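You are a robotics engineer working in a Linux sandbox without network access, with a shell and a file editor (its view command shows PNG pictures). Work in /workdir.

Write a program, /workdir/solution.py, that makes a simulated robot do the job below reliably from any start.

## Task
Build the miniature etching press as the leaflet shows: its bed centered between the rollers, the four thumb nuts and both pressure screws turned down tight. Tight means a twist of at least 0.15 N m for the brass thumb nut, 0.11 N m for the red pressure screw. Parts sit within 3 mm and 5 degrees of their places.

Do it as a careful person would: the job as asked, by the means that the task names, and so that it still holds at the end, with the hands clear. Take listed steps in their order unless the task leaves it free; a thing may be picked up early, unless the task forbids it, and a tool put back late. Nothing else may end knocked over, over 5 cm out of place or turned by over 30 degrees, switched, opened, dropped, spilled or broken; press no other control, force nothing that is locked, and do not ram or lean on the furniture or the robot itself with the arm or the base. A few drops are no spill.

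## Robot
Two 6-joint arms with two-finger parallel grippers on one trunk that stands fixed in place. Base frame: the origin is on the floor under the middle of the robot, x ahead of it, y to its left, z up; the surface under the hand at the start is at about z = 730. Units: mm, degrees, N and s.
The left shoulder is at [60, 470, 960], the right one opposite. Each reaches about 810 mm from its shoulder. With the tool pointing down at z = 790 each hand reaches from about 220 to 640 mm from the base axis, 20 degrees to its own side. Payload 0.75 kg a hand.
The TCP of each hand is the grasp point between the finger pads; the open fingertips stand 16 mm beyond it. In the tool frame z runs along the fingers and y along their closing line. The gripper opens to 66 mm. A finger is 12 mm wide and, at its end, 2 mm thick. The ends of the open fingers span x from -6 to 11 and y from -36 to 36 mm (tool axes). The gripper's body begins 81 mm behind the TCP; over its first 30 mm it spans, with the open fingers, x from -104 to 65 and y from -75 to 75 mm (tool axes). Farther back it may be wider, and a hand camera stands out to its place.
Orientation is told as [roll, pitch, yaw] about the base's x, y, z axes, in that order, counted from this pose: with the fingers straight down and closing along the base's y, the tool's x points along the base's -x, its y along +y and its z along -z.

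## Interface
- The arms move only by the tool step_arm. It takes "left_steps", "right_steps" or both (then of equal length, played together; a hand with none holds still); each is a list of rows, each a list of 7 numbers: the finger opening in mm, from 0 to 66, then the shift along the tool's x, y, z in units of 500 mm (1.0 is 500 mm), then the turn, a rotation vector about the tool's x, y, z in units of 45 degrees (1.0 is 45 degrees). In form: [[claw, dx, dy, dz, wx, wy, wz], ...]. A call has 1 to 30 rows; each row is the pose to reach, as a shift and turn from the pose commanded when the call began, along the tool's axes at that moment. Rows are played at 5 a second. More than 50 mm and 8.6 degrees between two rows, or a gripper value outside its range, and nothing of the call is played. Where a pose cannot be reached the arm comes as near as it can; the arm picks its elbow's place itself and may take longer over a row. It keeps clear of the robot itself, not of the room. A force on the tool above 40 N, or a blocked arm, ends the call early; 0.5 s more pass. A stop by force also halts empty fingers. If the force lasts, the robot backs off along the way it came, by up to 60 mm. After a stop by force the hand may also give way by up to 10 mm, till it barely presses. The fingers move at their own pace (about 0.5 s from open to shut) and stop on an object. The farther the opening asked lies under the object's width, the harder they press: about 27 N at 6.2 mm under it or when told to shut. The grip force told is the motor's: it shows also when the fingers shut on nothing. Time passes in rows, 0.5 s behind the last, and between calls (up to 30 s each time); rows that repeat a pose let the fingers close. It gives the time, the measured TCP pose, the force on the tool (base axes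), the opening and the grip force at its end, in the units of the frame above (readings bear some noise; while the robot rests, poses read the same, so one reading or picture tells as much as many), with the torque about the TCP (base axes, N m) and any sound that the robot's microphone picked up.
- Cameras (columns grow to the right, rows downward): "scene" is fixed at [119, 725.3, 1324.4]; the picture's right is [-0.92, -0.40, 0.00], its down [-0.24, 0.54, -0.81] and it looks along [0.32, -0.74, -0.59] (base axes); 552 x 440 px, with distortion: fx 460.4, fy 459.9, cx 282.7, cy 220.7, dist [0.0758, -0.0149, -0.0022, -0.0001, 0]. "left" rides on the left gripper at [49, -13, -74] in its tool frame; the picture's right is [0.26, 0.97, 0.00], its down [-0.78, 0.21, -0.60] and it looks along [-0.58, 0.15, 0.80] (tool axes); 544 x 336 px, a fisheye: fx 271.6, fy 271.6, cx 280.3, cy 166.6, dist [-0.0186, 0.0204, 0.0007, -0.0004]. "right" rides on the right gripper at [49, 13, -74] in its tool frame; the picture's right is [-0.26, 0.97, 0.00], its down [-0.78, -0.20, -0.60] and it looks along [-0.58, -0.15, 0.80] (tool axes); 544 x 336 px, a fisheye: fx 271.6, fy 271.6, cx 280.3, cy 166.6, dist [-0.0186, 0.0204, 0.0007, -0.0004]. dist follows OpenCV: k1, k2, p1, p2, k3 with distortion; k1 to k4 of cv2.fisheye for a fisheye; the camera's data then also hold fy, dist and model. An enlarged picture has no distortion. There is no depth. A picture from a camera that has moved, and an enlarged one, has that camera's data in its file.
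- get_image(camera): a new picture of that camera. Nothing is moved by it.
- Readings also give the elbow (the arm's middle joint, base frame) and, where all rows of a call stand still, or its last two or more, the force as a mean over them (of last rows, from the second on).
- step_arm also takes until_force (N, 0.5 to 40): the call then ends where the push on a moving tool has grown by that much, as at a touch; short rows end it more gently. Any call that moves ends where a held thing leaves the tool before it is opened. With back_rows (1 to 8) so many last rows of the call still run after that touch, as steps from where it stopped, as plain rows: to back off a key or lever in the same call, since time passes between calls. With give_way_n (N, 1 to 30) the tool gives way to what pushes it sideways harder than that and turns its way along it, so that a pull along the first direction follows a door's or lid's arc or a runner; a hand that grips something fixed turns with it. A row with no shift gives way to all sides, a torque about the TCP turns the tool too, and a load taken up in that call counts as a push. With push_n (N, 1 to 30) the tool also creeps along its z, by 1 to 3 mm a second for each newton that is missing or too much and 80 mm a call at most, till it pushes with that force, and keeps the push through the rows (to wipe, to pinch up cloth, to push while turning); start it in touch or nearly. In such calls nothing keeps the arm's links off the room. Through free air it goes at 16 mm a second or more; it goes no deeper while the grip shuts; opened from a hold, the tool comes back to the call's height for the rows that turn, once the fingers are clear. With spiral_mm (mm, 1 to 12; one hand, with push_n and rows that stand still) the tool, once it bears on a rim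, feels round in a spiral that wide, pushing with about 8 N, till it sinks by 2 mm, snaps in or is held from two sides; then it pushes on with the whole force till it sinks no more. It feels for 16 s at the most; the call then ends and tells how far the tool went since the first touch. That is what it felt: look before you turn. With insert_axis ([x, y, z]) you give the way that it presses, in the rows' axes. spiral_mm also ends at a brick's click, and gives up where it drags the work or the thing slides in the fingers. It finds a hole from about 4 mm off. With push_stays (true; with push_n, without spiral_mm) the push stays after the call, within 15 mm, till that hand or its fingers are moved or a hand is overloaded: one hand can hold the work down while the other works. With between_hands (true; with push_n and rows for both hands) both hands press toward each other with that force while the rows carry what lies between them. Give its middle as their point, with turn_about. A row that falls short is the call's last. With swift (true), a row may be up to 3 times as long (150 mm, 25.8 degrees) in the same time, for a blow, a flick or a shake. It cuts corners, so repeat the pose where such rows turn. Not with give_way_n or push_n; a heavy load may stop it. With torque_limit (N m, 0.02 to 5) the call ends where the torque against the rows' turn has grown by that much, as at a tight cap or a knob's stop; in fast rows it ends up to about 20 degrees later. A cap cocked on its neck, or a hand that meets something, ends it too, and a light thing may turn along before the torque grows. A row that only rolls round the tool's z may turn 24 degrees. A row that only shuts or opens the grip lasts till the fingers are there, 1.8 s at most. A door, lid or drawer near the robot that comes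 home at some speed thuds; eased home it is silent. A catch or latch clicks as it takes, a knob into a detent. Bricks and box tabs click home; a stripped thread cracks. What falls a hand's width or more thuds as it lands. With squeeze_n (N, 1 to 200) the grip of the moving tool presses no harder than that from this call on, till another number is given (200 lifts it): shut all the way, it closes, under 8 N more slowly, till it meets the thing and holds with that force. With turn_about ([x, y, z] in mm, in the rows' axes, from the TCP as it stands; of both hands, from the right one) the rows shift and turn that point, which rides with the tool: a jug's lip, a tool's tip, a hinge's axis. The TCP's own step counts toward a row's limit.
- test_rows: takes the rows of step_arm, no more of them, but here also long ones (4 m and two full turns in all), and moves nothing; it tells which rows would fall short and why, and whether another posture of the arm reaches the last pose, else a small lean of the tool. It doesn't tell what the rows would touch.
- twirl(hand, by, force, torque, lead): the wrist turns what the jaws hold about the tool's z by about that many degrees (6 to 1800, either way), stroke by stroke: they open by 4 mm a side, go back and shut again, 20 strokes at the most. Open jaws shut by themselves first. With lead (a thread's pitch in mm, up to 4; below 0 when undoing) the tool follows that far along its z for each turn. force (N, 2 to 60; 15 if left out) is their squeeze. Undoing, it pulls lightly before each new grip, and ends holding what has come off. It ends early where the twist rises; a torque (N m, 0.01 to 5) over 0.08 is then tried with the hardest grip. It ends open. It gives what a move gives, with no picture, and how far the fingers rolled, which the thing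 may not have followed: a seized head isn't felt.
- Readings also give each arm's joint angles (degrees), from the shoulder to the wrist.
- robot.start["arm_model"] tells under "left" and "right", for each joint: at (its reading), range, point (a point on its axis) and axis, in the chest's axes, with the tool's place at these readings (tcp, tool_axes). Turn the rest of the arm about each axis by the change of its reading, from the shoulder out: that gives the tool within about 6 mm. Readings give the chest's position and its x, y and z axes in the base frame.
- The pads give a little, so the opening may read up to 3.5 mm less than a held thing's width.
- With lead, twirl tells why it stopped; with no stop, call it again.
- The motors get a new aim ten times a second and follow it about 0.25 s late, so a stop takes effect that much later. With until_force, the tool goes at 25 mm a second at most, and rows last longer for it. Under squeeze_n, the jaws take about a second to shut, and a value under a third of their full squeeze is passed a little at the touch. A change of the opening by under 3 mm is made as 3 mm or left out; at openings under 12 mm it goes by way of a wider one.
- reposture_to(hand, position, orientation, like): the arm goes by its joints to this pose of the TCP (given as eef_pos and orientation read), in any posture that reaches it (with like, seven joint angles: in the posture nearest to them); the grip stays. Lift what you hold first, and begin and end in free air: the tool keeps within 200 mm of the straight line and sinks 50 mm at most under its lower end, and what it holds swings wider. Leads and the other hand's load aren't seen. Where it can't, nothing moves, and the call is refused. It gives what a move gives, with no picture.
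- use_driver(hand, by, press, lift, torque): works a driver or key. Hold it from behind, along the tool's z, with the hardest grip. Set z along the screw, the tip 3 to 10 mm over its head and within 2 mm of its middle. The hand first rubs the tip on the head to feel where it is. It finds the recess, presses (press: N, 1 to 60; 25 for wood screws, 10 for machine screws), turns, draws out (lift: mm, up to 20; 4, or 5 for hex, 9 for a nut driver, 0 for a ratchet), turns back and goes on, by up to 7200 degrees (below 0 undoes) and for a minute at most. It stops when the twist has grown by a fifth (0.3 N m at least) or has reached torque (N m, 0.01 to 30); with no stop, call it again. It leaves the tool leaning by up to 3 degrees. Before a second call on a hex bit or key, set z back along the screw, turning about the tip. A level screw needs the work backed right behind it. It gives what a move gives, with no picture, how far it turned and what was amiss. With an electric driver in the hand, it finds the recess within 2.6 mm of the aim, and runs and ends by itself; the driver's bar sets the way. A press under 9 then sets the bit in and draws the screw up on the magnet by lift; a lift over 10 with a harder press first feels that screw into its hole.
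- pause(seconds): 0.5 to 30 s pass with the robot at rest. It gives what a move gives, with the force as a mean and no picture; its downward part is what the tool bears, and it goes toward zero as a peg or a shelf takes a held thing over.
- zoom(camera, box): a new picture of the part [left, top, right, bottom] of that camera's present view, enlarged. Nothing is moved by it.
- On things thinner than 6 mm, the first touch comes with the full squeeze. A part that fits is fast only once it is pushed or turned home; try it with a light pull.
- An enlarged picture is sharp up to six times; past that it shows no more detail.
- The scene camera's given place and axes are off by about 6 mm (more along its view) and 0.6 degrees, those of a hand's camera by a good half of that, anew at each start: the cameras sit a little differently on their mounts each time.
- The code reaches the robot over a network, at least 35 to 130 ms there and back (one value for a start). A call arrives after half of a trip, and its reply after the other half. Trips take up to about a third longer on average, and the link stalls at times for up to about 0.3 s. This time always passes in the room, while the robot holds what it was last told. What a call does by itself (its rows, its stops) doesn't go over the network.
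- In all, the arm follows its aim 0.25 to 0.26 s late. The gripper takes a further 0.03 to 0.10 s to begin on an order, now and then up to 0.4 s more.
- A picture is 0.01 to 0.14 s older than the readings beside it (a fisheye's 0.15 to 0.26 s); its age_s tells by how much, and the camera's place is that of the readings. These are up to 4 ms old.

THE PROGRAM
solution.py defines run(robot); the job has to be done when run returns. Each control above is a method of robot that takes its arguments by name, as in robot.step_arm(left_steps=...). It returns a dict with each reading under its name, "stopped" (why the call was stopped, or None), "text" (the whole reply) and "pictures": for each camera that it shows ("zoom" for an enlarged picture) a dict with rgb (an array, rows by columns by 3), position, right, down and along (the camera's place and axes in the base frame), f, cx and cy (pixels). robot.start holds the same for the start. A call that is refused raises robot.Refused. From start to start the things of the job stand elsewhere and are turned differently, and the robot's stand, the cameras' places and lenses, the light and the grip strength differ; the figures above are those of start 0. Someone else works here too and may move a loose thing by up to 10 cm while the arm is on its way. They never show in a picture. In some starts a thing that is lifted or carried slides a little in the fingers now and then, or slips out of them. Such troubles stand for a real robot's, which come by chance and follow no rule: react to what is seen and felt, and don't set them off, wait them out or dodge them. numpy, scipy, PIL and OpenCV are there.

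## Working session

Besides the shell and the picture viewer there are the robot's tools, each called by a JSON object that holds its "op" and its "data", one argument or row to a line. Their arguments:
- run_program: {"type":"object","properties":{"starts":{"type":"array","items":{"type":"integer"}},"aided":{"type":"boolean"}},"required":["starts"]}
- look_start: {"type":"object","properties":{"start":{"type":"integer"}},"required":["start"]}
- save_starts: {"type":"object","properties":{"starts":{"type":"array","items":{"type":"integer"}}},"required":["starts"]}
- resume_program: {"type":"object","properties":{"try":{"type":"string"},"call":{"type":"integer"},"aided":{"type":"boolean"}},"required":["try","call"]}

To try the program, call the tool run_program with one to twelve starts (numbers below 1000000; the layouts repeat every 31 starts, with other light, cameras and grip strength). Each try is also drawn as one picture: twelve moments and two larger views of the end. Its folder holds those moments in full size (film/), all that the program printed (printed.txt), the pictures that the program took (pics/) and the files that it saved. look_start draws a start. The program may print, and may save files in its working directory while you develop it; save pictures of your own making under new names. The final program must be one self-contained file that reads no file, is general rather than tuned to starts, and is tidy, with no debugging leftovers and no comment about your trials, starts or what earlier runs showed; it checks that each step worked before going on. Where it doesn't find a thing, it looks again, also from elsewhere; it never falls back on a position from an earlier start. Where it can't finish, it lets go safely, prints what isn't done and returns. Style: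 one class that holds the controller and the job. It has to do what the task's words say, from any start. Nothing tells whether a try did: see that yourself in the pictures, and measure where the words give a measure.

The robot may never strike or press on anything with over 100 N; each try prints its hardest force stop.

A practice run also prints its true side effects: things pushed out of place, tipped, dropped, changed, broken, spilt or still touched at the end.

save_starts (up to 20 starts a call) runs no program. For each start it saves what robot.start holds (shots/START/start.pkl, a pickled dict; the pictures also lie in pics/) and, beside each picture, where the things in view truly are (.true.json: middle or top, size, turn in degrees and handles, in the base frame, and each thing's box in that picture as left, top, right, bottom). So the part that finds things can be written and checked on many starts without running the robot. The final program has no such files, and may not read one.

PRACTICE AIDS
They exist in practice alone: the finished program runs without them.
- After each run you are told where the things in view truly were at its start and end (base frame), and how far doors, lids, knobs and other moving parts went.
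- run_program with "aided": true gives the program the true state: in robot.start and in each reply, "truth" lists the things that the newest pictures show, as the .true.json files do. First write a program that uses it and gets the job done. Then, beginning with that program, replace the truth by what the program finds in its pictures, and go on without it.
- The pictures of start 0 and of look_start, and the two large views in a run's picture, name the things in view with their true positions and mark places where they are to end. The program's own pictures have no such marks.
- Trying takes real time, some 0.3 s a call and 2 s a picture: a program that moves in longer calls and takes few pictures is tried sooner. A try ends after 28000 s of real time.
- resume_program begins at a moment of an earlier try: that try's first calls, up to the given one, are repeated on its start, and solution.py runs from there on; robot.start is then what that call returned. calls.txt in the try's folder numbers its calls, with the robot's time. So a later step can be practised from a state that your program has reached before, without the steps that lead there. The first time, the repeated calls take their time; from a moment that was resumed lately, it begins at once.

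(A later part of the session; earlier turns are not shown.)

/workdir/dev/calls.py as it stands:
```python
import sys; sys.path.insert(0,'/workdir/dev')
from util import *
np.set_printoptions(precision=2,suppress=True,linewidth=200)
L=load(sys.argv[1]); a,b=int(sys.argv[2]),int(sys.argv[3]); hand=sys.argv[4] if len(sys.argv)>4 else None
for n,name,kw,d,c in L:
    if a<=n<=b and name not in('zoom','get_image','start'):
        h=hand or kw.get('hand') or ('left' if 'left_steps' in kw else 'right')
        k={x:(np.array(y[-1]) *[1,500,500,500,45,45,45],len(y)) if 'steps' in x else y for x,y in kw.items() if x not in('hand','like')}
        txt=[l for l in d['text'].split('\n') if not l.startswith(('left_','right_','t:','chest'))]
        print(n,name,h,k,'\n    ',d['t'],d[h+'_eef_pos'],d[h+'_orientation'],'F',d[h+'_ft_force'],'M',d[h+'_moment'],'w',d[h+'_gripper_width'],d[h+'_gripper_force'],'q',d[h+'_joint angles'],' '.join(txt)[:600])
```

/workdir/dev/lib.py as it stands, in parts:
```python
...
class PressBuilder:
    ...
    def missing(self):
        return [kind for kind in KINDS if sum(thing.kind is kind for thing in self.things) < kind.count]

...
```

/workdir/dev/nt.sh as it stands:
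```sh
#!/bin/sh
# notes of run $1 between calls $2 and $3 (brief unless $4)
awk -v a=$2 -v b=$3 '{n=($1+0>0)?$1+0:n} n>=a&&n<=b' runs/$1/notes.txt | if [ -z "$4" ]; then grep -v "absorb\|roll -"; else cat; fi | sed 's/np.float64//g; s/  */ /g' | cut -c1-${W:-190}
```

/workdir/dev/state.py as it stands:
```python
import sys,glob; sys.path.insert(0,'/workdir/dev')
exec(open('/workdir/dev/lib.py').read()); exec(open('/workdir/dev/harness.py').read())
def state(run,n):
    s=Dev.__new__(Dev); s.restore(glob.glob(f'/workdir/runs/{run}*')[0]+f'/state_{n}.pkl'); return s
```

```bash
cd /workdir && python3 - <<'E'
import cv2,numpy as np
ims=[cv2.resize(cv2.imread(f'runs/042_start44/v{n}.jpg'),(440,440)) for n in ('1119','1129','1171','1195','1198','1202')]
cv2.imwrite('pics/a.png',np.vstack([np.hstack(ims[:3]),np.hstack(ims[3:])]))
E
grep -hE "seated -?[0-9] (thumb|pressure)" runs/042_*/notes.txt | sed 's/[][]/ /g' | awk '{print $4, $8, $NF}' | sort | awk '{printf "%s %s/%s; ", substr($1,1,1),$2,$3}'; echo; grep -E "held pressure|inserted|-- insert right pressure" runs/042_*/notes.txt | grep -A8 "insert right pressure" | grep -E "held pressure|inserted" | sed 's/runs.042_start//; s/.notes.txt//; s/  */ /g; s/change \[[^]]*\]//' | cut -c1-90 | paste - - | head -50
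```

```text
p -0.01/100.; p -0.11/100.; p 0.24/101.; p 0.27/101.; p 0.41/100.; p 0.41/100.; p 0.77/101.; p 0.79/100.; p 0.79/101.; p 0.91/101.; p 1.08/101.; p 1.24/100.; p 1.66/101.; p 1.87/101.; p 2.3/100.; p 2.61/101.; p 2.71/100.; p 2.87/101.; p 2.9/100.; p 3.82/101.; t -0./98.; t -0.07/99.; t -0.09/99.; t -0.12/99.; t -0.18/99.; t -0.28/98.; t -0.44/98.; t -0.6/99.; t -0.7/98.; t -0.81/98.; t -0.89/98.; t -1.49/97.; t 0.01/97.; t 0.03/99.; t 0.37/97.; t 0.45/99.; t 0.51/98.; t 0.53/99.; t 0.55/99.; t 0.6/97.; t 0.6/97.; t 0.6/98.; t 0.62/99.; t 0.63/97.; t 0.66/97.; t 0.89/97.; t 0.96/99.; t 0.97/99.; t 1.11/99.; t 1.16/99.; t 1.17/98.; t 1.28/97.; t 1.32/99.; t 1.34/98.; t 1.39/99.; t 1.4/99.; t 1.43/99.; t 1.52/97.; t 1.54/98.; t 1.71/99.; t 2.27/97.; t 2.77/98.; t 2.85/99.; 
31:950 held pressure s0.64 n286  pos [-0.28 -0.1 29.33] w 24.8	31:953 held pressure s0.67 n287  pos [-0.02 0.06 28.79] w 24.8
31:957 held pressure s0.66 n288  pos [-0.02 0.06 28.76] w 24.8	31:960 inserted [-0.67 1.15 6.86 0.05 0.24 0. ]
31:1023 held pressure s0.64 n203  pos [-0.1 0.1 29.13] w 24.8	31:1027 held pressure s0.64 n286  pos [-0.01 0.1 28.81] w 24.8
31:1030 held pressure s0.60 n289  pos [ 0.05 0.12 28.82] w 24.8	31:1037 held pressure s0.57 n289  pos [ 0.23 0.14 28.31] w 24.8
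31:1042 inserted [ 0.23 -1.03 7.17 -0.03 0.46 -0. ]	33:220 inserted [ 0.48 0.39 0.25 -0.25 -0.28 -0.22]
33:257 inserted [-0.32 -0.29 0.76 -0.13 0.05 -0.36]	33:295 inserted [ 0.67 1.31 1.36 0.46 -0.04 -0.54]
33:327 inserted [-0.02 0.42 0.14 0.02 0.46 0.04]	33:900 held pressure s0.63 n281  pos [ 1.74 -0.06 28.71] w 24.1
33:903 held pressure s0.64 n282  pos [ 2. 0.01 28.19] w 24.1	33:908 inserted [ 0.66 0.8 6.69 -0.12 -0.03 -0. ]
33:958 held pressure s0.59 n281  pos [ 0.63 -0.09 29.93] w 24.4	33:962 held pressure s0.61 n277  pos [ 0.53 -0.02 29.29] w 24.4
33:965 held pressure s0.59 n280  pos [ 0.71 0.1 29.03] w 24.4	33:971 inserted [-0.69 -0.79 7.46 -0.12 0.27 -0. ]
34:210 inserted [ 2.03 1. 0.58 0.05 -0.27 0.47]	34:267 inserted [ 1.85 0.82 -0.14 0.02 -0.59 0.43]
34:301 inserted [-0.11 -0.54 0.32 0.34 -0.03 -0.02]	34:385 inserted [ 0.42 0.39 0.19 -0.1 -0.04 0.06]
34:419 inserted [ 0.43 0.06 1.27 -0.37 0.02 -0.07]	34:978 held pressure s0.64 n279  pos [ 0.9 -0.18 28.38] w 24.4
34:981 held pressure s0.64 n282  pos [ 1.15 -0.13 27.82] w 24.4	34:986 inserted [-0.34 0.45 6.99 0.11 -0.1 0. ]
34:1032 held pressure s0.62 n194  pos [ 1.56 -0.24 30.4 ] w 24.4	34:1036 held pressure s0.60 n282  pos [ 1.76 -0.11 29.48] w 24.4
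34:1039 held pressure s0.61 n282  pos [ 1.89 -0.14 29.37] w 24.4	34:1043 inserted [ 0.29 -1.3 6.86 -0.34 0.04 -0. ]
35:233 inserted [-0.29 -0.05 1.02 -0.08 -0.16 0.11]	35:277 inserted [-0.1 0.08 -0.82 0.13 -0.49 0.05]
35:320 inserted [ 0.86 -0.19 0.45 0.46 0.05 -0.28]	35:352 inserted [-0.59 -0.47 0.18 -0.54 0.75 -0.26]
35:398 inserted [-0.36 0.03 1.24 0.2 0.02 -0.06]	35:991 held pressure s0.62 n289  pos [ 1.44 -0.26 28.41] w 24.8
35:994 held pressure s0.64 n293  pos [ 1.7 -0.21 27.96] w 24.8	35:998 held pressure s0.64 n294  pos [ 1.75 -0.26 27.89] w 24.8
35:1001 inserted [-0.15 1.51 6.96 0.3 0.13 -0. ]	35:1049 held pressure s0.64 n286  pos [-0.24 -0.33 29.63] w 24.6
35:1053 held pressure s0.61 n285  pos [-0.28 -0.4 29.48] w 24.6	35:1056 held pressure s0.60 n288  pos [ 0.12 -0.33 28.92] w 24.6
35:1062 inserted [ 0.34 -0.53 7.21 -0.17 0.25 -0. ]	37:209 inserted [ 1.72 0.23 0.44 -0.06 -0.49 -0.48]
37:277 inserted [ 1.75 -0.09 0.64 -0.24 -0.21 -0.14]	37:318 inserted [ 0.2 -0.09 1.06 -0.02 -0. 0.09]
37:386 inserted [ 0.7 -1.12 1.64 -0.21 -0.27 -0. ]	37:422 inserted [-0.92 0.78 1.36 0.07 0. -0.29]
37:1305 held pressure s0.63 n283  pos [ 1.14 -0.01 28.76] w 24.4	37:1308 held pressure s0.62 n284  pos [ 1.44 -0.05 28.26] w 24.4
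37:1312 inserted [ 0.35 1.15 5.88 0.26 -0.11 0. ]	37:1358 held pressure s0.61 n285  pos [ 2.18 0.09 28.33] w 24.4
37:1362 held pressure s0.60 n290  pos [ 2.68 0.17 27.56] w 24.4	37:1365 held pressure s0.57 n290  pos [ 2.54 0.14 27.49] w 24.4
37:1369 inserted [ 0.66 -1.59 6.93 -0.26 -0.17 -0. ]	38:173 inserted [ 1.48 0.5 -0.47 -0.23 -0.6 0.5 ]
38:208 inserted [ 1.28 0.16 0.52 -0.15 -0.13 0.05]	38:249 inserted [ 0.16 -0.62 0.64 1.85 -0.07 -0.06]
38:344 inserted [-0.6 -1.09 -0.44 -0.14 0.48 0.06]	38:381 inserted [ 0.28 -0.06 0.98 -0.06 0. -0.14]
38:1028 held pressure s0.62 n278  pos [ 3.6 -0.23 29.18] w 24.5	38:1031 held pressure s0.66 n279  pos [ 3.67 -0.15 29.11] w 24.5
38:1035 held pressure s0.65 n283  pos [ 3.81 -0.08 28.73] w 24.5	38:1038 inserted [ 0.55 0.83 6.33 0.05 -0.06 -0. ]
38:1086 held pressure s0.63 n282  pos [ 1.23 -0.15 29.74] w 24.5	38:1090 held pressure s0.62 n282  pos [ 1.24 -0.15 29.57] w 24.5
38:1093 held pressure s0.59 n286  pos [ 1.35 -0.09 29.37] w 24.5	38:1100 held pressure s0.57 n285  pos [ 1.36 -0.08 28.56] w 24.5
38:1103 inserted [ 0.2 -1.36 6.96 -0.86 0.35 -0. ]	39:281 inserted [-0.34 0.08 0.25 0.19 -1.86 -0.02]
39:347 inserted [-0.43 -0.31 0.92 -0.5 -0.18 0.02]	39:387 inserted [ 0.62 0.83 0.7 0.26 0.02 -0.21]
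39:419 inserted [-0.4 0.01 -0.87 0.07 0.38 0.53]	39:1030 held pressure s0.60 n263  pos [ 2.22 -0.14 29.14] w 24.3
39:1033 held pressure s0.61 n274  pos [ 2.32 -0.02 28.83] w 24.3	39:1038 inserted [-0.04 -0.45 6.62 -0.27 0.26 -0. ]
39:1085 held pressure s0.65 n275  pos [ 1.36 -0.07 29.14] w 24.3	39:1089 held pressure s0.58 n277  pos [ 1.41 -0.17 29.39] w 24.3
39:1092 held pressure s0.61 n278  pos [ 1.58 -0.07 29.09] w 24.3	39:1096 held pressure s0.63 n275  pos [ 1.46 -0.14 29.17] w 24.3
39:1103 inserted [0. 0.55 6.84 0.09 0.12 0. ]	40:256 inserted [ 1.99 -0.35 1.12 0.05 -0.29 -0.56]
40:314 inserted [ 1.47 0.7 0.48 0.58 -0.75 -0.01]	40:351 inserted [ 0.71 0.2 0.52 0.17 0.01 -0.21]
40:528 inserted [ 0.36 -0.05 0.25 -0.24 0.34 0.01]	40:1063 held pressure s0.66 n295  pos [-0.49 -0.13 27.61] w 24.4
40:1066 held pressure s0.67 n297  pos [-0.23 -0.08 27.03] w 24.4	40:1072 inserted [ 0.72 1.28 6.48 0.36 -0.03 -0. ]
41:252 inserted [ 1.73 -0.46 -0.09 0.34 -0.09 0.07]	41:290 inserted [ 2.09 0.14 0.43 -0.07 -0.11 0.15]
41:558 inserted [ 0.48 -0.72 1.23 0.66 -0.04 -0.13]	41:619 inserted [-1.53 0.52 0.28 -0.05 0.01 0.02]
41:665 inserted [-0.07 0.18 0.99 0.09 -0.01 0.19]	43:920 held pressure s0.63 n262  pos [ 2.28 -0.2 29.24] w 24.6
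43:923 held pressure s0.62 n183  pos [ 2.33 -0.25 29.66] w 24.6	43:928 inserted [ 0.19 1.73 6.67 0.31 0.11 -0. ]
43:980 held pressure s0.59 n186  pos [ 1.15 -0.26 30. ] w 24.6	43:984 held pressure s0.61 n277  pos [ 2.16 -0.26 28.84] w 24.6
```

View /workdir/pics/a.png

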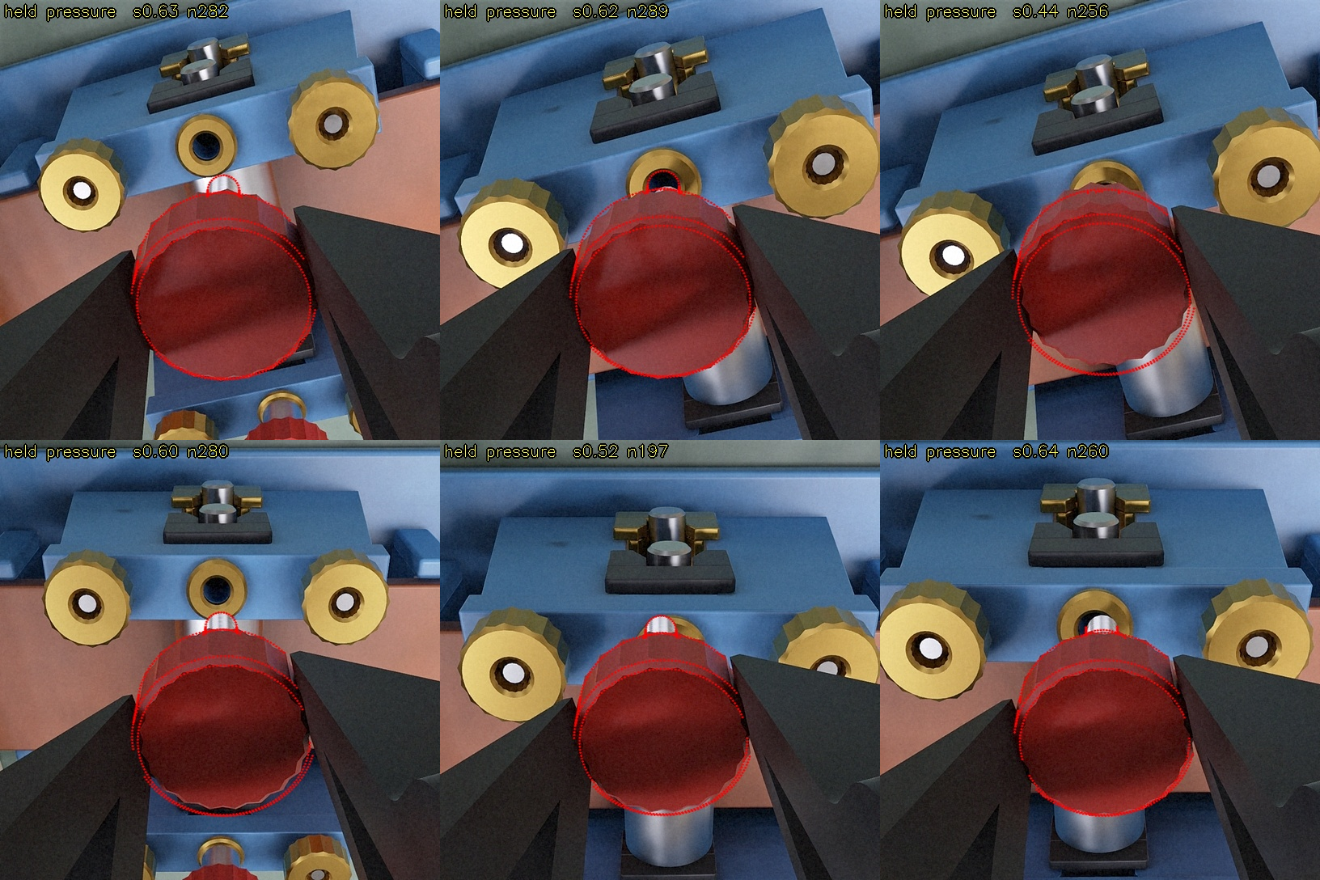

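```bash
cd /workdir && (W=150 dev/nt.sh 042_start35 88 160 | grep -v "rise\|hop err" | head -24; echo; W=150 dev/nt.sh 042_start35 662 690 | grep -v "rise\|hop err" | head -12; echo;  W=150 dev/nt.sh 042_start43 85 235 | grep -v "rise\|hop err\|held\|let go" | head -60; python3 dev/calls.py 042_start35 123 124 | cut -c1-700; python3 dev/calls.py 042_start43 196 196 | cut -c1-700)
```

```text
88 id pressure s0.80 n160 b0.00 i0.99 t0.97 w0.81 [ 461.83 -303.21 758. ]
94 ==== MARK survey t 89.4
94 -- move frame [-104.86 -0. ]
100 see frame s0.94 n425 t0.93 b0.00 [-0.66 2.71 -0.85 0.67 0.24 -0.07]
106 sink 24.7 short -0.4 moved [ -0.71 0.78 -25.08] F [1.1, -1.7, 2.4]
124 see frame s0.93 n411 t0.93 b0.00 [-1.22 2.8 0.25 -0.01 -0.04 26.59]
124 !!!! FAILED RuntimeError('a pose was out of reach') t 135.9 ['place_frame', 'bring_frame', 'move_frame', 'move_frame', 'drive', 'play', 'follow']
127 -- move frame [-14.08 -0. ]
131 see frame s0.92 n363 t0.97 b0.00 [-0.27 -0.1 -0.19 0.05 0.18 0.18]
137 sink 25.2 short 0.3 moved [ -0.01 -0.32 -24.87] F [0.6, -1.0, 1.9]
147 see frame s0.93 n181 t0.96 b0.00 [-4. -9.36 0.75 0.02 0.05 26.2 ]
147 frame at [292.48 28.8 5.16]
147 -- take right thumb nut [230.95 -67.79 737. ] cost 0.3 tilt 0 t 173.2
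153 see thumb nut s0.83 n212 t1.00 b0.00 [-1.11 -0.09 1.17 -0.3 -0.12 -0.12]
156 see thumb nut s0.71 n429 t0.99 b0.00 [-0.85 0.75 -0.25 -0.77 -0.29 -3.69]
158 see thumb nut s0.74 n425 t0.99 b0.00 [ 0.38 0.02 0.18 -0.66 -0.5 -7.58]
160 see thumb nut s0.72 n427 t0.98 b0.00 [-0.03 -0.09 0.02 -0.56 -0.56 -4.66]

662 see_seated True s0.70 thumb nut [29.64 41.88 99.55] tilt 0.3
662 seated 1 thumb nut [-0.36 -0.12 0.45] 0.3 TRUE [29.6 42.1 99. ]
662 ==== MARK screw_on thumb nut t 932.0
662 -- take right thumb nut [ 261.26 -144.77 737. ] cost 0.0 tilt 0 t 932.0
667 see thumb nut s0.83 n212 t1.00 b0.00 [-3.31 -0.9 0.1 -1.01 -0.44 0.05]
668 !!!! FAILED RuntimeError('there is no room for the fingers') t 939.2 ['screw_on', 'fetch', 'take', 'take', 'grip', 'close_in']
671 -- take right thumb nut [ 257.82 -144.03 737. ] cost 0.0 tilt 0 t 945.5
674 see thumb nut s0.83 n211 t1.00 b0.00 [-0.17 -0.27 -0.17 -0.61 -0.66 -0.17]
677 see thumb nut s0.74 n429 t1.00 b0.00 [ 0.52 -0.15 -0.04 0.11 0.6 -1.1 ]
679 see thumb nut s0.72 n427 t1.00 b0.00 [-0.33 0.27 0.2 0.01 0.2 3.64]
681 see thumb nut s0.73 n428 t1.00 b0.00 [-0.04 -0.06 -0.27 0.05 0.24 2.17]
683 see thumb nut s0.74 n428 t1.00 b0.00 [ 0.35 0.19 0.28 0.26 0.4 -0.13]

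86 ==== MARK survey t 78.5
86 -- take right thumb nut [222.61 -86.74 737. ] cost 0.2 tilt 0 t 78.5
89 see thumb nut s0.82 n210 t1.00 b0.00 [-0.93 -2.24 1.01 0.47 -0.19 1.25]
92 see thumb nut s0.69 n427 t0.99 b0.00 [-0.47 0.55 -0.08 -0.27 -0.25 -2.52]
94 see thumb nut s0.69 n424 t0.99 b0.00 [-0.2 0.09 -0.05 -0.85 0.27 2.05]
94 !!!! FAILED RuntimeError('there is no room for the fingers') t 90.0 ['place_frame', 'bring_frame', 'relay', 'take', 'take', 'grip', 'close_in']
97 -- take right thumb nut [220.84 -88.35 737. ] cost 0.2 tilt 0 t 96.2
100 see thumb nut s0.80 n211 t1.00 b0.00 [ 0.75 -0.33 -0.13 0.76 -0.03 -2.19]
103 see thumb nut s0.68 n425 t0.98 b0.00 [-0.89 0.21 -0.47 -0.43 -0.09 -2.19]
105 see thumb nut s0.68 n425 t0.99 b0.00 [-0.01 0.27 0.53 -0.57 -0.05 -0.15]
106 sink 11.3 short -0.3 moved [ -0.04 -0.21 -11.52] F [-0.1, 1.8, 3.0]
109 -- aside thumb nut
117 sink 10.1 short 1.9 moved [ 0.76 -0.27 -8.22] F [-8.5, -3.4, 16.9]
122 see thumb nut s0.77 n301 t1.00 b0.00 [-0.44 -0.14 1.25 -0.01 0.5 -0.38]
122 put at [ 380. -320. 737.]
122 -- take right lower bearing [241.73 -39.56 739. ] cost 0.5 tilt 10 t 127.3
126 see lower bearing s0.78 n454 t1.00 b0.00 [ 1.37 2.62 -2.86 1.65 -0.99 0.04]
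127 !!!! FAILED RuntimeError('there is no room for the fingers') t 132.6 ['place_frame', 'bring_frame', 'relay', 'take', 'take', 'grip', 'close_in']
135 see frame s0.90 n810 t0.93 b0.00 [ 0.21 2.53 -0.37 0.28 -0.1 8.05]
135 -- take right lower bearing [241.72 -38.1 739. ] cost 0.7 tilt 10 t 143.4
140 see lower bearing s0.84 n632 t1.00 b0.00 [-0.11 -0.14 -0.49 0.3 -0.78 -0.02]
143 see lower bearing s0.75 n810 t1.00 b0.00 [ 1.39 -0.34 0.63 -0.89 -1.18 0.12]
145 see lower bearing s0.76 n839 t1.00 b0.00 [-0.56 0.23 1.08 0.1 -1.42 0.08]
147 see lower bearing s0.78 n833 t0.99 b0.00 [-0.32 0.27 0.13 -0.25 -1.32 -0.31]
149 sink 17.4 short -0.7 moved [ -0.51 -0.99 -18.05] F [-3.7, -5.9, 3.8]
152 -- aside lower bearing
160 sink 10.5 short 1.2 moved [ 0.19 -0.03 -9.27] F [-9.7, 0.6, 18.7]
165 see lower bearing s0.83 n603 t1.00 b0.00 [-0.86 0.28 0.73 0.2 2.01 0.12]
165 put at [ 400. -480. 739.]
165 -- move frame [-104.68 -0. ]
170 see frame s0.88 n425 t0.88 b0.00 [ 4.78 -0.91 0.09 -0.58 -0.53 0.1 ]
177 sink 26.0 short -0.3 moved [ -0.03 -0.2 -26.21] F [-0.2, 1.3, 3.3]
196 see frame s0.90 n397 t0.87 b0.00 [ 1.96 -2.91 1.63 0.09 -0.04 20.78]
196 !!!! FAILED RuntimeError('a pose was out of reach') t 231.2 ['place_frame', 'bring_frame', 'move_frame', 'move_frame', 'drive', 'play', 'follow']
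199 -- move frame [-30.59 -0. ]
203 see frame s0.90 n279 t0.97 b0.00 [-0.47 -0.3 -1.36 -0.07 0.18 -0.19]
209 sink 24.7 short 0.4 moved [ -0.54 -0.6 -24.31] F [0.8, 3.1, 2.1]
221 see frame s0.85 n195 t0.94 b0.00 [-2.93 4.73 2.05 -0.08 0.2 21.4 ]
221 frame at [283.28 -18.37 -5.72]
221 ==== MARK place_frame t 268.9
221 -- take right lower bearing [ 398.28 -478.17 739. ] cost 0.0 tilt 0 t 268.9
225 see lower bearing s0.87 n528 t1.00 b0.00 [ 1.01 -0.19 -2.47 0.21 0.95 -0.18]
228 NOT SEEN lower bearing s0.05 n809 t0.00 b0.41 [-1.28 3.77 0.83 0.03 -0.18 1.29]
228 !!!! FAILED RuntimeError('the lower bearing is not where it was') t 279.8 ['lay', 'fetch', 'take', 'take', 'grip', 'close_in']
235 id lower bea s0.80 n510 b0.00 i0.98 t1.00 w0.62 [ 431. -544.61 739. ]
123 step_arm left {'left_steps': (array([  26.  ,   -0.25,    2.28, -116.54,   -0.33,   -1.68,    0.01]), 14)} 
     135.9 [245.2, 22.4, 881.4] [0.5, 2.2, -85.0] F [-0.5, -0.6, -4.6] M [-0.1, -0.04, 0.06] w 25.9 0.1 q [68.0, 31.9, 0.0, 78.0, -1.2, 72.1, -16.6] left joints allow a turn about the tool's z of: [150.0, -190.0]
```

```bash
cd /workdir && (W=130 dev/nt.sh 042_start40 357 534 | grep -E "\-\-|put at|FAILED|held" ; echo; W=150 dev/nt.sh 042_start41 300 560 | grep -E "\-\-|put at|FAILED|SOUND|STOP|MARK"; W=150 dev/nt.sh 042_start41 880 900 | grep -v "rise")
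```

```text
357 -- take left bed [509.1 169.45 734. ] cost 0.5 tilt 10 t 462.0
373 held bed s0.85 n191 change [-4.72 0.26 -0.39 -0.24 -0.96 -0.28] pos [-55.85 -0.26 25.79] w 57.4
373 -- aside bed
377 held bed s0.86 n191 change [-0.05 -0. 0.06 0.03 0.04 0.01] pos [-55.91 -0.26 25.75] w 57.4
386 put at [420. 180. 734.]
386 -- take left bed [416.3 182.68 734. ] cost 0.6 tilt 10 t 499.6
399 held bed s0.87 n190 change [-4.79 0.74 -0.3 -0.42 -0.7 -0.74] pos [-55.7 -0.74 25.45] w 57.4
399 -- aside bed
403 held bed s0.85 n190 change [-0.01 0.03 -0.06 -0.08 -0.05 -0.02] pos [-55.7 -0.77 25.51] w 57.4
412 put at [420. 180. 734.]
412 -- take left bed [418.42 181.05 734. ] cost 0.6 tilt 10 t 532.0
426 held bed s0.86 n191 change [-5.02 -0.16 -0.45 -0.17 -0.56 0.12] pos [-55.58 0.16 25.22] w 57.4
426 -- aside bed
430 held bed s0.86 n191 change [-0.04 0.04 -0.07 -0.1 -0.04 -0.03] pos [-55.61 0.12 25.29] w 57.4
439 put at [420. 180. 734.]
439 !!!! FAILED RuntimeError('no bed can be taken') t 565.7 ['lay', 'fetch']
442 -- take left bed [415.62 183.14 734. ] cost 0.6 tilt 10 t 571.1
457 held bed s0.86 n191 change [-4.73 0.62 -0.43 -0.08 -0.48 -0.61] pos [-56.2 -0.62 24.43] w 57.4
457 -- aside bed
461 held bed s0.86 n191 change [-0. 0.02 -0.05 -0.03 -0.05 -0.02] pos [-56.2 -0.64 24.49] w 57.4
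470 put at [420. 180. 734.]
470 -- take left bed [415.8 183.78 734. ] cost 0.6 tilt 10 t 606.9
486 held bed s0.98 n191 change [-2.6 0.05 -0.26 0.05 -0.12 -0.12] pos [-53.62 -0.05 24.07] w 57.4
486 -- aside bed
490 held bed s0.98 n191 change [ 0. 0.01 -0.01 0.07 -0.02 -0.02] pos [-53.61 -0.07 24.08] w 57.4
499 put at [420. 180. 734.]
499 -- take left bed [419.33 182.15 734. ] cost 0.6 tilt 10 t 644.6
512 held bed s0.99 n192 change [-0.59 0.07 0.11 0.06 -0.01 -0.11] pos [-52.25 -0.07 24.06] w 57.4
512 -- insert left bed [ 0. 0. 47.2] t 661.9
516 held bed s0.97 n192 change [ 0.15 0.02 0.06 0.02 -0.08 0.02] pos [-52.11 -0.09 23.98] w 57.4
520 held bed s0.95 n192 change [-0.13 -0.01 0.01 -0.23 -0.04 -0.01] pos [-52.24 -0.08 23.99] w 57.4
526 held bed s0.95 n192 change [ 0.06 0.04 -0.36 0.11 -0.47 -0.04] pos [-52.12 -0.12 24.34] w 57.4
534 -- take right plain roller [ 643.94 -199.57 755. ] cost 1.5 tilt 22 t 692.9

400 !!!! FAILED RuntimeError('no handwheel roller can be found') t 480.8 ['lay', 'fetch']
509 !!!! FAILED RuntimeError('no handwheel roller can be found') t 596.7 ['lay', 'fetch']
526 -- take right handwheel roller [ 505.72 -238.3 755. ] cost 0.0 tilt 0 t 621.2
539 -- insert right handwheel roller [ 0. 0. 29.6] t 648.5
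882 held bridge s0.93 n270 change [-0.14 -0.06 -0.37 -0.1 -0.95 0.12] pos [ 2.35 0.06 13.36] w 15.3
882 -- insert left bridge [ 0. 42. 87.2] t 1075.9
886 held bridge s0.88 n269 change [ 0.03 0.15 0.21 0.59 -0.27 0.14] pos [ 2.37 -0.08 13.16] w 15.3
887 NOT SEEN frame s0.83 n23 t0.74 b0.00 [ 0.79 -2.31 -0.36 -0.44 0. -0.67]
887 NOT SEEN frame s0.83 n23 t0.74 b0.00 [ 1.18 -2.13 -0.36 -0.44 -0.04 9.33]
887 !!!! FAILED RuntimeError("the frame can't be seen") t 1080.5 ['lay', 'insert', 'insert']
889 -- insert left bridge [ 0. 42. 87.2] t 1083.3
892 held bridge s0.89 n269 change [-0.04 -0.07 -0.15 -0.08 0.21 -0.09] pos [ 2.33 -0.01 13.3 ] w 15.3
893 see frame s0.83 n29 t0.76 b0.00 [ 0.01 -2.08 -1.23 -0.83 0.23 -0.49]
893 see frame s0.83 n29 t0.76 b0.00 [ 0.37 -2.04 -1.23 -0.85 0.15 9.51]
893 !!!! FAILED RuntimeError("the frame can't be seen") t 1085.2 ['lay', 'insert', 'insert']
900 see frame s0.88 n311 t0.86 b0.00 [-1.33 -0.5 -1.23 -0.04 -0.4 8.36]
900 -- insert left bridge [ 0. 42. 87.2] t 1094.0grep: warning: stray \ before -
grep: warning: stray \ before -
```

```bash
cd /workdir && W=150 dev/nt.sh 042_start41 0 540 | grep -E "rest|wheel|plain|MARK|FAILED" | cut -c1-150 | head -70; python3 - <<'E'
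import cv2,numpy as np
ims=[cv2.resize(cv2.imread(f'runs/042_start40/v{n}.jpg'),(544,544)) for n in ('0373','0486')]
cv2.imwrite('pics/a.png',np.hstack(ims))
E
```

```text
37 ==== MARK calibrate t 36.2
63 rest options [('0.00 0.79', [-34, 34]), ('0.75 0.76', [-34, 34])]
85 ==== MARK survey t 76.5
213 ==== MARK place_frame t 256.6
258 ==== MARK lay lower bearing t 317.5
296 ==== MARK lay lower bearing t 366.6
303 rest options [('0.00 0.33', [-34, 34]), ('0.00 0.38', [-34]), ('0.00 0.34', [34]), ('0.41 0.49', []), ('0.00 0.27', [-34, 34]), ('0.00 0.42', [-34
307 rest options [('0.00 0.54', [-34, 34]), ('0.00 0.56', [-34]), ('0.48 0.57', [34]), ('0.50 0.59', []), ('0.00 0.62', [-34, 34]), ('0.46 0.54', [-34
308 id handwheel s0.55 n101 b0.04 i0.99 t0.38 w0.73 [ 499.74 -220.16 745.6 ]
312 id handwheel s0.79 n181 b0.00 i0.99 t0.49 w0.87 [ 503.46 -232.69 745.6 ]
342 id handwheel s0.70 n129 b0.00 i0.98 t0.45 w0.93 [ 502.98 -228.66 745.6 ]
362 id handwheel s0.76 n52 b0.00 i1.00 t0.48 w0.85 [ 508.11 -229.1 745.6 ]
397 id handwheel s0.74 n75 b0.00 i0.96 t0.73 w0.52 [ 501.41 -227.51 745.6 ]
400 !!!! FAILED RuntimeError('no handwheel roller can be found') t 480.8 ['lay', 'fetch']
406 rest options [('0.00 0.35', [-34, 34]), ('0.00 0.41', [-34]), ('0.00 0.45', [34]), ('0.43 0.51', []), ('0.00 0.32', [-34, 34]), ('0.00 0.39', [-34
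410 rest options [('0.00 0.56', [-34, 34]), ('0.00 0.56', [-34]), ('0.50 0.59', [34]), ('0.50 0.59', []), ('0.00 0.64', [-34, 34]), ('0.00 0.58', [-34
411 id handwheel s0.58 n107 b0.00 i0.97 t0.37 w0.76 [ 502.55 -223.45 745.6 ]
415 id handwheel s0.78 n182 b0.00 i1.00 t0.49 w0.88 [ 511.34 -244.86 745.6 ]
448 id handwheel s0.73 n133 b0.00 i0.99 t0.46 w0.94 [ 510.49 -240. 745.6 ]
470 id handwheel s0.69 n50 b0.00 i0.97 t0.54 w0.78 [ 521.44 -240.46 745.6 ]
506 id handwheel s0.67 n76 b0.00 i0.98 t0.63 w0.55 [ 500.95 -235.16 745.6 ]
509 !!!! FAILED RuntimeError('no handwheel roller can be found') t 596.7 ['lay', 'fetch']
522 rest options [('0.00 0.32', [-34, 34]), ('0.00 0.34', [-34]), ('0.35 0.45', [34]), ('0.43 0.52', []), ('0.00 0.30', [-34, 34]), ('0.00 0.34', [-34
526 rest options [('0.00 0.58', [-34, 34]), ('0.00 0.59', [-34]), ('0.51 0.60', [34]), ('0.52 0.61', []), ('0.62 0.62', [-34, 34]), ('0.00 0.59', [-34
526 -- take right handwheel roller [ 505.72 -238.3 755. ] cost 0.0 tilt 0 t 621.2
529 see roller rest s0.71 n463 t0.77 b0.07 [ 0.85 4.74 0.88 0.05 -0.27 0.73]
532 see roller rest s0.65 n528 t0.82 b0.09 [-0.1 1.45 -0.83 -0.82 1.11 0.04]
534 see roller rest s0.66 n517 t0.80 b0.09 [-0.04 0.32 -0.16 -0.7 0.81 -0.03]
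539 held handwheel s0.87 n148 change [ 0.22 1.98 -1.75 -1.59 -0. -0.05] pos [-3.22 -0.22 11.98] w 25.2
539 -- insert right handwheel roller [ 0. 0. 29.6] t 648.5
```

View /workdir/pics/a.png

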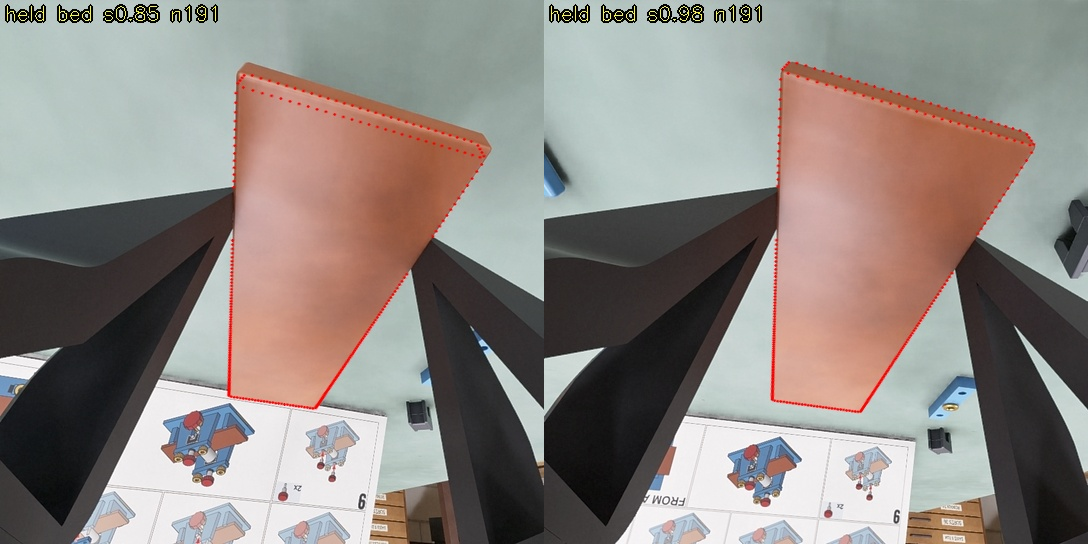

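```bash
cd /workdir && W=150 dev/nt.sh 042_start41 55 70 all | cut -c1-170; W=150 dev/nt.sh 042_start41 85 315 all | grep -E "roller|handwheel|id " | cut -c1-170
```

```text
55 id upper bea s0.75 n269 b0.03 i1.00 t0.69 w1.00 [351.85 118.38 741. ]
55 absorb left upper bearing score 0.75 chi 0.1 inn [-0.31 0.01 0.78 0.25 -0.02 0.02] [ 0.07 -0.51 0.08 -0.9 0.01 0.49] 
59 id upper bea s0.85 n338 b0.02 i0.99 t0.54 w1.00 [668.17 262.56 741. ]
59 absorb left upper bearing score 0.85 chi 0.3 inn [-0.62 -0.16 0.58 -0.14 0.84 -0.01] [ 0.07 -0.48 0.09 -0.9 0.06 0.49] 
63 rest options [('0.00 0.79', [-34, 34]), ('0.75 0.76', [-34, 34])]
63 id roller re s0.76 n185 b0.00 i0.98 t0.88 w0.73 [ 529.56 -236.59 730. ]
63 absorb left roller rest score 0.76 chi 0.6 inn [ 0.7 -1.29 2.6 -1.07 -0.18 0.04] [ 0.07 -0.41 0.16 -1. 0.14 0.43] 
64 id thumb nut s0.10 n151 b0.81 i0.00 t0.00 w0.99 [494.4 55.93 737. ]
65 id thumb nut s0.08 n214 b0.81 i0.00 t0.00 w1.00 [542.97 63.15 737. ]
303 id roller re s0.49 n415 b0.17 i0.98 t0.72 w0.75 [ 488.59 -210.91 730. ]
307 id roller re s0.63 n561 b0.01 i1.00 t0.93 w0.81 [ 544.54 -226.84 730. ]
307 absorb right roller rest score 0.63 chi 6.0 inn [-1.41 3.66 2.47 3.32 2.18 0.2 ] [ 1.61 0.87 -1.11 -2.38 -0.45 0.07] 
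308 id handwheel s0.55 n101 b0.04 i0.99 t0.38 w0.73 [ 499.74 -220.16 745.6 ]
312 id handwheel s0.79 n181 b0.00 i0.99 t0.49 w0.87 [ 503.46 -232.69 745.6 ]
```

```bash
cd /workdir && python3 - <<'E'
import cv2,numpy as np
ims=[cv2.resize(cv2.imread(f'runs/042_start41/v{n}.jpg'),(440,440)) for n in ('0063','0303','0307','0312','0410','0526')]
cv2.imwrite('pics/a.png',np.vstack([np.hstack(ims[:3]),np.hstack(ims[3:])]))
E
cat > /tmp/t4.py <<'E'
exec(open('/workdir/dev/state.py').read())
for n in (85,213,258,296):
    s=state('042_start41',n); print(n,[k.name for k in s.missing()],{k:v for k,v in s.last_places.items()})
E
python3 /tmp/t4.py; cat src/c_vis.py
```

```text
85 [] {}
213 [] {}
258 [] {}
296 ['handwheel roller', 'plain roller', 'roller rest'] {'roller rest': array([ 536.49, -232.91]), 'handwheel roller': array([ 502.81, -228.23]), 'plain roller': array([ 570.16, -237.59])}

# ---------------------------------------------------------------- pictures (points are in the camera's axes)

def make_view(picture):
    told = shift(*picture['position'])
    told[:3, :3] = Rotation.from_matrix(np.array([picture[k] for k in ('right', 'down', 'along')]).T).as_matrix()
    rgb = np.ascontiguousarray(picture['rgb'])
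    r, g, b = np.moveaxis(np.log(cv2.GaussianBlur(rgb.astype(np.float32), (0, 0), .8) + 14), 2, 0)
    return Record(rgb=rgb, told=told, size=np.array(rgb.shape[1::-1]), tone=np.dstack([(r + g + b) / 3, 1.2 * (r - g), .9 * (b - g)]),
                  f=np.array([picture['f'], picture.get('fy', picture['f'])]), centre=np.array([picture['cx'], picture['cy']]),
                  fisheye=np.r_[picture['dist'][::-1], 1] if picture.get('model') == 'fisheye' else None, responses={})


def project(view, points):
    p = np.atleast_2d(points)
    if view.fisheye is None:
        return p[:, :2] / np.maximum(p[:, 2:], 1.) * view.f + view.centre
    r = np.hypot(p[:, 0], p[:, 1]) + 1e-9
    t = np.arctan2(r, p[:, 2])
    return p[:, :2] * (t * np.polyval(view.fisheye, t * t) / r)[:, None] * view.f + view.centre


def rays(view, pixels):
    xy = (np.atleast_2d(pixels) - view.centre) / view.f
    if view.fisheye is None:
        return unit(np.c_[xy, np.ones(len(xy))])
    t = bent = np.linalg.norm(xy, axis=1, keepdims=True) + 1e-9
    for _ in range(5):
        t = bent / np.polyval(view.fisheye, t * t)
    return np.c_[xy / bent * np.sin(t), np.cos(t)]


def inside(view, pixels, margin=3):
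    return ((pixels >= margin) & (pixels <= view.size - 1 - margin)).all(-1)


def visible(view, shape, pose, blockers, spacing=6.):
    """The edge points that the picture should show, their directions, and what share they are of the unhindered view."""
    eye = inv(pose)[:3, 3]
    step = float(2 ** (np.round(2 * np.log2(spacing * norm(pose[:3, 3]) / view.f[0])) / 2))
    points, ways = edges(shape, step, eye)
    facing = (np.abs((ways * unit(eye - points)).sum(1)) < .97) & ~hides(shape, points, eye, -.12)
    seen = apply(pose, points)
    keep = facing & inside(view, project(view, seen)) & (seen[:, 2] > 15)
    for other, place, grow in blockers:
        back = inv(place)
        keep[keep] = ~hides(other, apply(back, seen[keep]), back[:3, 3], grow)
    return points[keep], ways[keep], keep.sum() / (facing.sum() + 1)


def normals_at(view, pose, points, ways):
    pixels = project(view, apply(pose, points))
    along = unit(project(view, apply(pose, points + .2 * ways)) - pixels)
    return pixels, np.c_[-along[:, 1], along[:, 0]]


def match(view, pixels, normals, reach):
    """For each edge point: how far along its normal the likeliest colour step lies, and how clear that step is."""
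    offsets = np.arange(-np.ceil(reach) - 2, np.ceil(reach) + 2.1)
    profile = 0
    for side in (-1.5, 0, 1.5):
        at = (pixels[:, None] + normals[:, None] * offsets[:, None] + side * normals[:, None, ::-1] * [1, -1]).astype(np.float32)
        profile = profile + cv2.remap(view.tone, at[..., 0], at[..., 1], cv2.INTER_LINEAR, borderMode=cv2.BORDER_REPLICATE) / 3
    slope = np.linalg.norm(profile[:, 2:] - profile[:, :-2], axis=2) / 2
    left, mid, right = slope[:, :-2], slope[:, 1:-1], slope[:, 2:]
    peak = (mid >= left) & (mid > right) & (mid > .012)
    offset = np.where(peak, offsets[2:-2] + .5 * (left - right) / np.minimum(left - 2 * mid + right, -1e-9), 0)
    trust = peak * np.minimum(mid / .07, 1) * (1 + np.minimum(mid, .3))
    best = np.argmax(trust / (1 + (offset / (.4 * reach)) ** 2), axis=1)
    return offset[np.arange(len(best)), best], trust[np.arange(len(best)), best]


def stiffness(slack, pose=np.eye(4)):
    """The weight of a prior, in the axes of a thing at pose, that is off by slack (shifts, then turns) in outer axes."""
    axes = np.kron(np.eye(2), pose[:3, :3])
    return axes.T @ np.diag(1 / np.array(slack, float) ** 2) @ axes


def fit(view, shape, pose, blockers, stiff, reaches, prior=None):
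    """Refines a pose on the picture's edges, looking as many pixels to either side as reaches gives for each round."""
    prior, information = pose if prior is None else prior, stiff
    for turn, reach in enumerate(reaches):
        if turn % 2 == 0:
            points, ways, whole = visible(view, shape, pose, blockers)
        if len(points) < 12:
            return Record(pose=pose, score=0., points=points, whole=whole, information=information)
        pixels, normals = normals_at(view, pose, points, ways)
        offset, trust = match(view, pixels, normals, reach)
        goal = (pixels * normals).sum(1) + offset
        for _ in range(3):
            place, *nudged = ((project(view, apply(pose @ n, points)) * normals).sum(1) for n in [np.eye(4), *NUDGES])
            jacobian = (np.array(nudged) - place).T / .01
            weight = .3 * trust / (1 + ((goal - place) / (.35 * reach)) ** 2) ** 2 * (2 / reach) ** 2
            information = jacobian.T @ (weight[:, None] * jacobian) + stiff
            pull = jacobian.T @ (weight * (goal - place)) - stiff @ untwist(inv(prior) @ pose)
            pose = pose @ twist(np.linalg.solve(information, pull))
    offset, trust = match(view, *normals_at(view, pose, points, ways), 3)
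    score = float(np.mean(np.minimum(trust * 2, 1) * np.exp(-(offset / 2) ** 2)))
    return Record(pose=pose, score=score, points=points, whole=whole, information=information)


def polish(view, shape, found, blockers, stiff):
    """Tries to better a middling fit by starting anew from poses around it."""
    turn = min(160 / shape.radius, 8)
    for _ in range(3):
        if found.score > .8 or not len(found.points):
            break
        centre = shift(*found.points.mean(0))
        starts = [found.pose @ centre @ twist(sign * row) @ inv(centre) for row in np.diag([3, 3, 3, turn, turn, turn]) for sign in (-1, 1)]
        best = max((fit(view, shape, pose, blockers, stiff, (12, 8, 5, 3, 2, 2)) for pose in starts), key=lambda other: other.score)
        if best.score < found.score + .02:
            break
        found = best
    return found


def responses(view, blur):
    """For eight edge directions: how near each pixel lies to such an edge."""
    if blur not in view.responses:
        gx, gy = (cv2.Sobel(view.tone, cv2.CV_32F, *d, scale=1 / 8) for d in ((1, 0), (0, 1)))
        xx, xy, yy = (gx * gx).sum(2), (gx * gy).sum(2), (gy * gy).sum(2)
        power = xx + yy + 1e-9
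        strength = np.clip((np.sqrt(power) - .012) / .05, 0, 1)
        maps = []
        for k in range(8):
            c, s = np.cos(k * np.pi / 8), np.sin(k * np.pi / 8)
            layer = (strength * ((c * c * xx + 2 * c * s * xy + s * s * yy) / power) ** 6).astype(np.float32)
            maps.append(cv2.GaussianBlur(cv2.dilate(layer, np.ones((blur | 1,) * 2, np.uint8)), (0, 0), .6 * blur))
        view.responses[blur] = np.array(maps)
    return view.responses[blur]


def search(view, shape, poses, blockers, radius, blur=5, keep=3):
    """The best of the poses, each shifted across the line of sight by up to radius pixels."""
    maps = np.pad(responses(view, blur), ((0, 0), (radius, radius), (radius, radius)))
    stride = max(1, blur * 3 // 4)
    grid = np.arange(-(radius // stride), radius // stride + 1) * stride
    found = []
    for pose in poses:
        points, ways, _ = visible(view, shape, pose, blockers, spacing=10.)
        if len(points) < 10:
            continue
        pixels, normals = normals_at(view, pose, points, ways)
        way = np.round(np.arctan2(normals[:, 1], normals[:, 0]) * 8 / np.pi).astype(int) % 8
        u, v = (np.round(pixels).astype(int) + radius).T
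        score = maps[way[:, None, None], v[:, None, None] + grid[:, None], u[:, None, None] + grid].mean(0)
        dv, du = np.unravel_index(score.argmax(), score.shape)
        a, b = rays(view, [pixels.mean(0), pixels.mean(0) + [grid[du], grid[dv]]])
        found.append((score.max(), shift(*(b - a) * np.linalg.norm(apply(pose, points), axis=1).mean()) @ pose))
    return [pose for _, pose in sorted(found, key=lambda f: -f[0])[:keep]]


def colours(view, table):
    """A mask for each colour of the job, told from the table's own colour in this camera."""
    red, blue = view.tone[..., 1] - table[0], view.tone[..., 2] - table[1]
    glare = (view.tone[..., 0] > 5.25) & (red > .06) & (red < .3) & (blue < 0)
    return {'table': (np.hypot(red, blue) < .065) & (view.tone[..., 0] > 3.9),
            'blue': (red < -.12) & (blue > .1),
            'brass': (blue < -.17) & (blue < -.85 * red) | glare,
            'wood': (red > .17) & (blue < -.3 * red) & (blue > -.85 * red) | glare,
            'orange': (red > .33) & (red < .85) & (blue > -.4 * red),
            'red': (red > .75) & (blue > -.3 * red),
            'grey': (np.hypot(red - .11, blue - .07) < .075) & (red + blue > .08)}


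def share_on(mask, view, pose, points):
    """The share of a shape's points that fall on the mask."""
    u, v = np.clip(project(view, apply(pose, points)).round(), 0, view.size - 1).astype(int).T
    return mask[v, u].sum() / (len(points) + 1e-9)


def ground_points(view, camera, height=TABLE):
    """Where each pixel's ray meets the level at that height."""
    v, u = np.mgrid[:view.size[1], :view.size[0]]
    ways = rays(view, np.c_[u.ravel(), v.ravel()]) @ camera[:3, :3].T
    points = camera[:3, 3] + ways * ((height - camera[2, 3]) / np.minimum(ways[:, 2:], -.05))
    return points.reshape(*u.shape, 3)


def silhouette(view, shape, pose):
    mask = np.zeros(view.size[::-1], np.uint8)
    for corners in shape.hulls:
        points = apply(pose, corners)
        if points[:, 2].min() > 5:
            cv2.fillConvexPoly(mask, cv2.convexHull(project(view, points).round().astype(np.int32)), 1)
    return mask > 0


def grown(mask, pixels):
    return cv2.dilate(mask.astype(np.uint8), cv2.getStructuringElement(cv2.MORPH_ELLIPSE, (2 * pixels + 1,) * 2)) > 0
```

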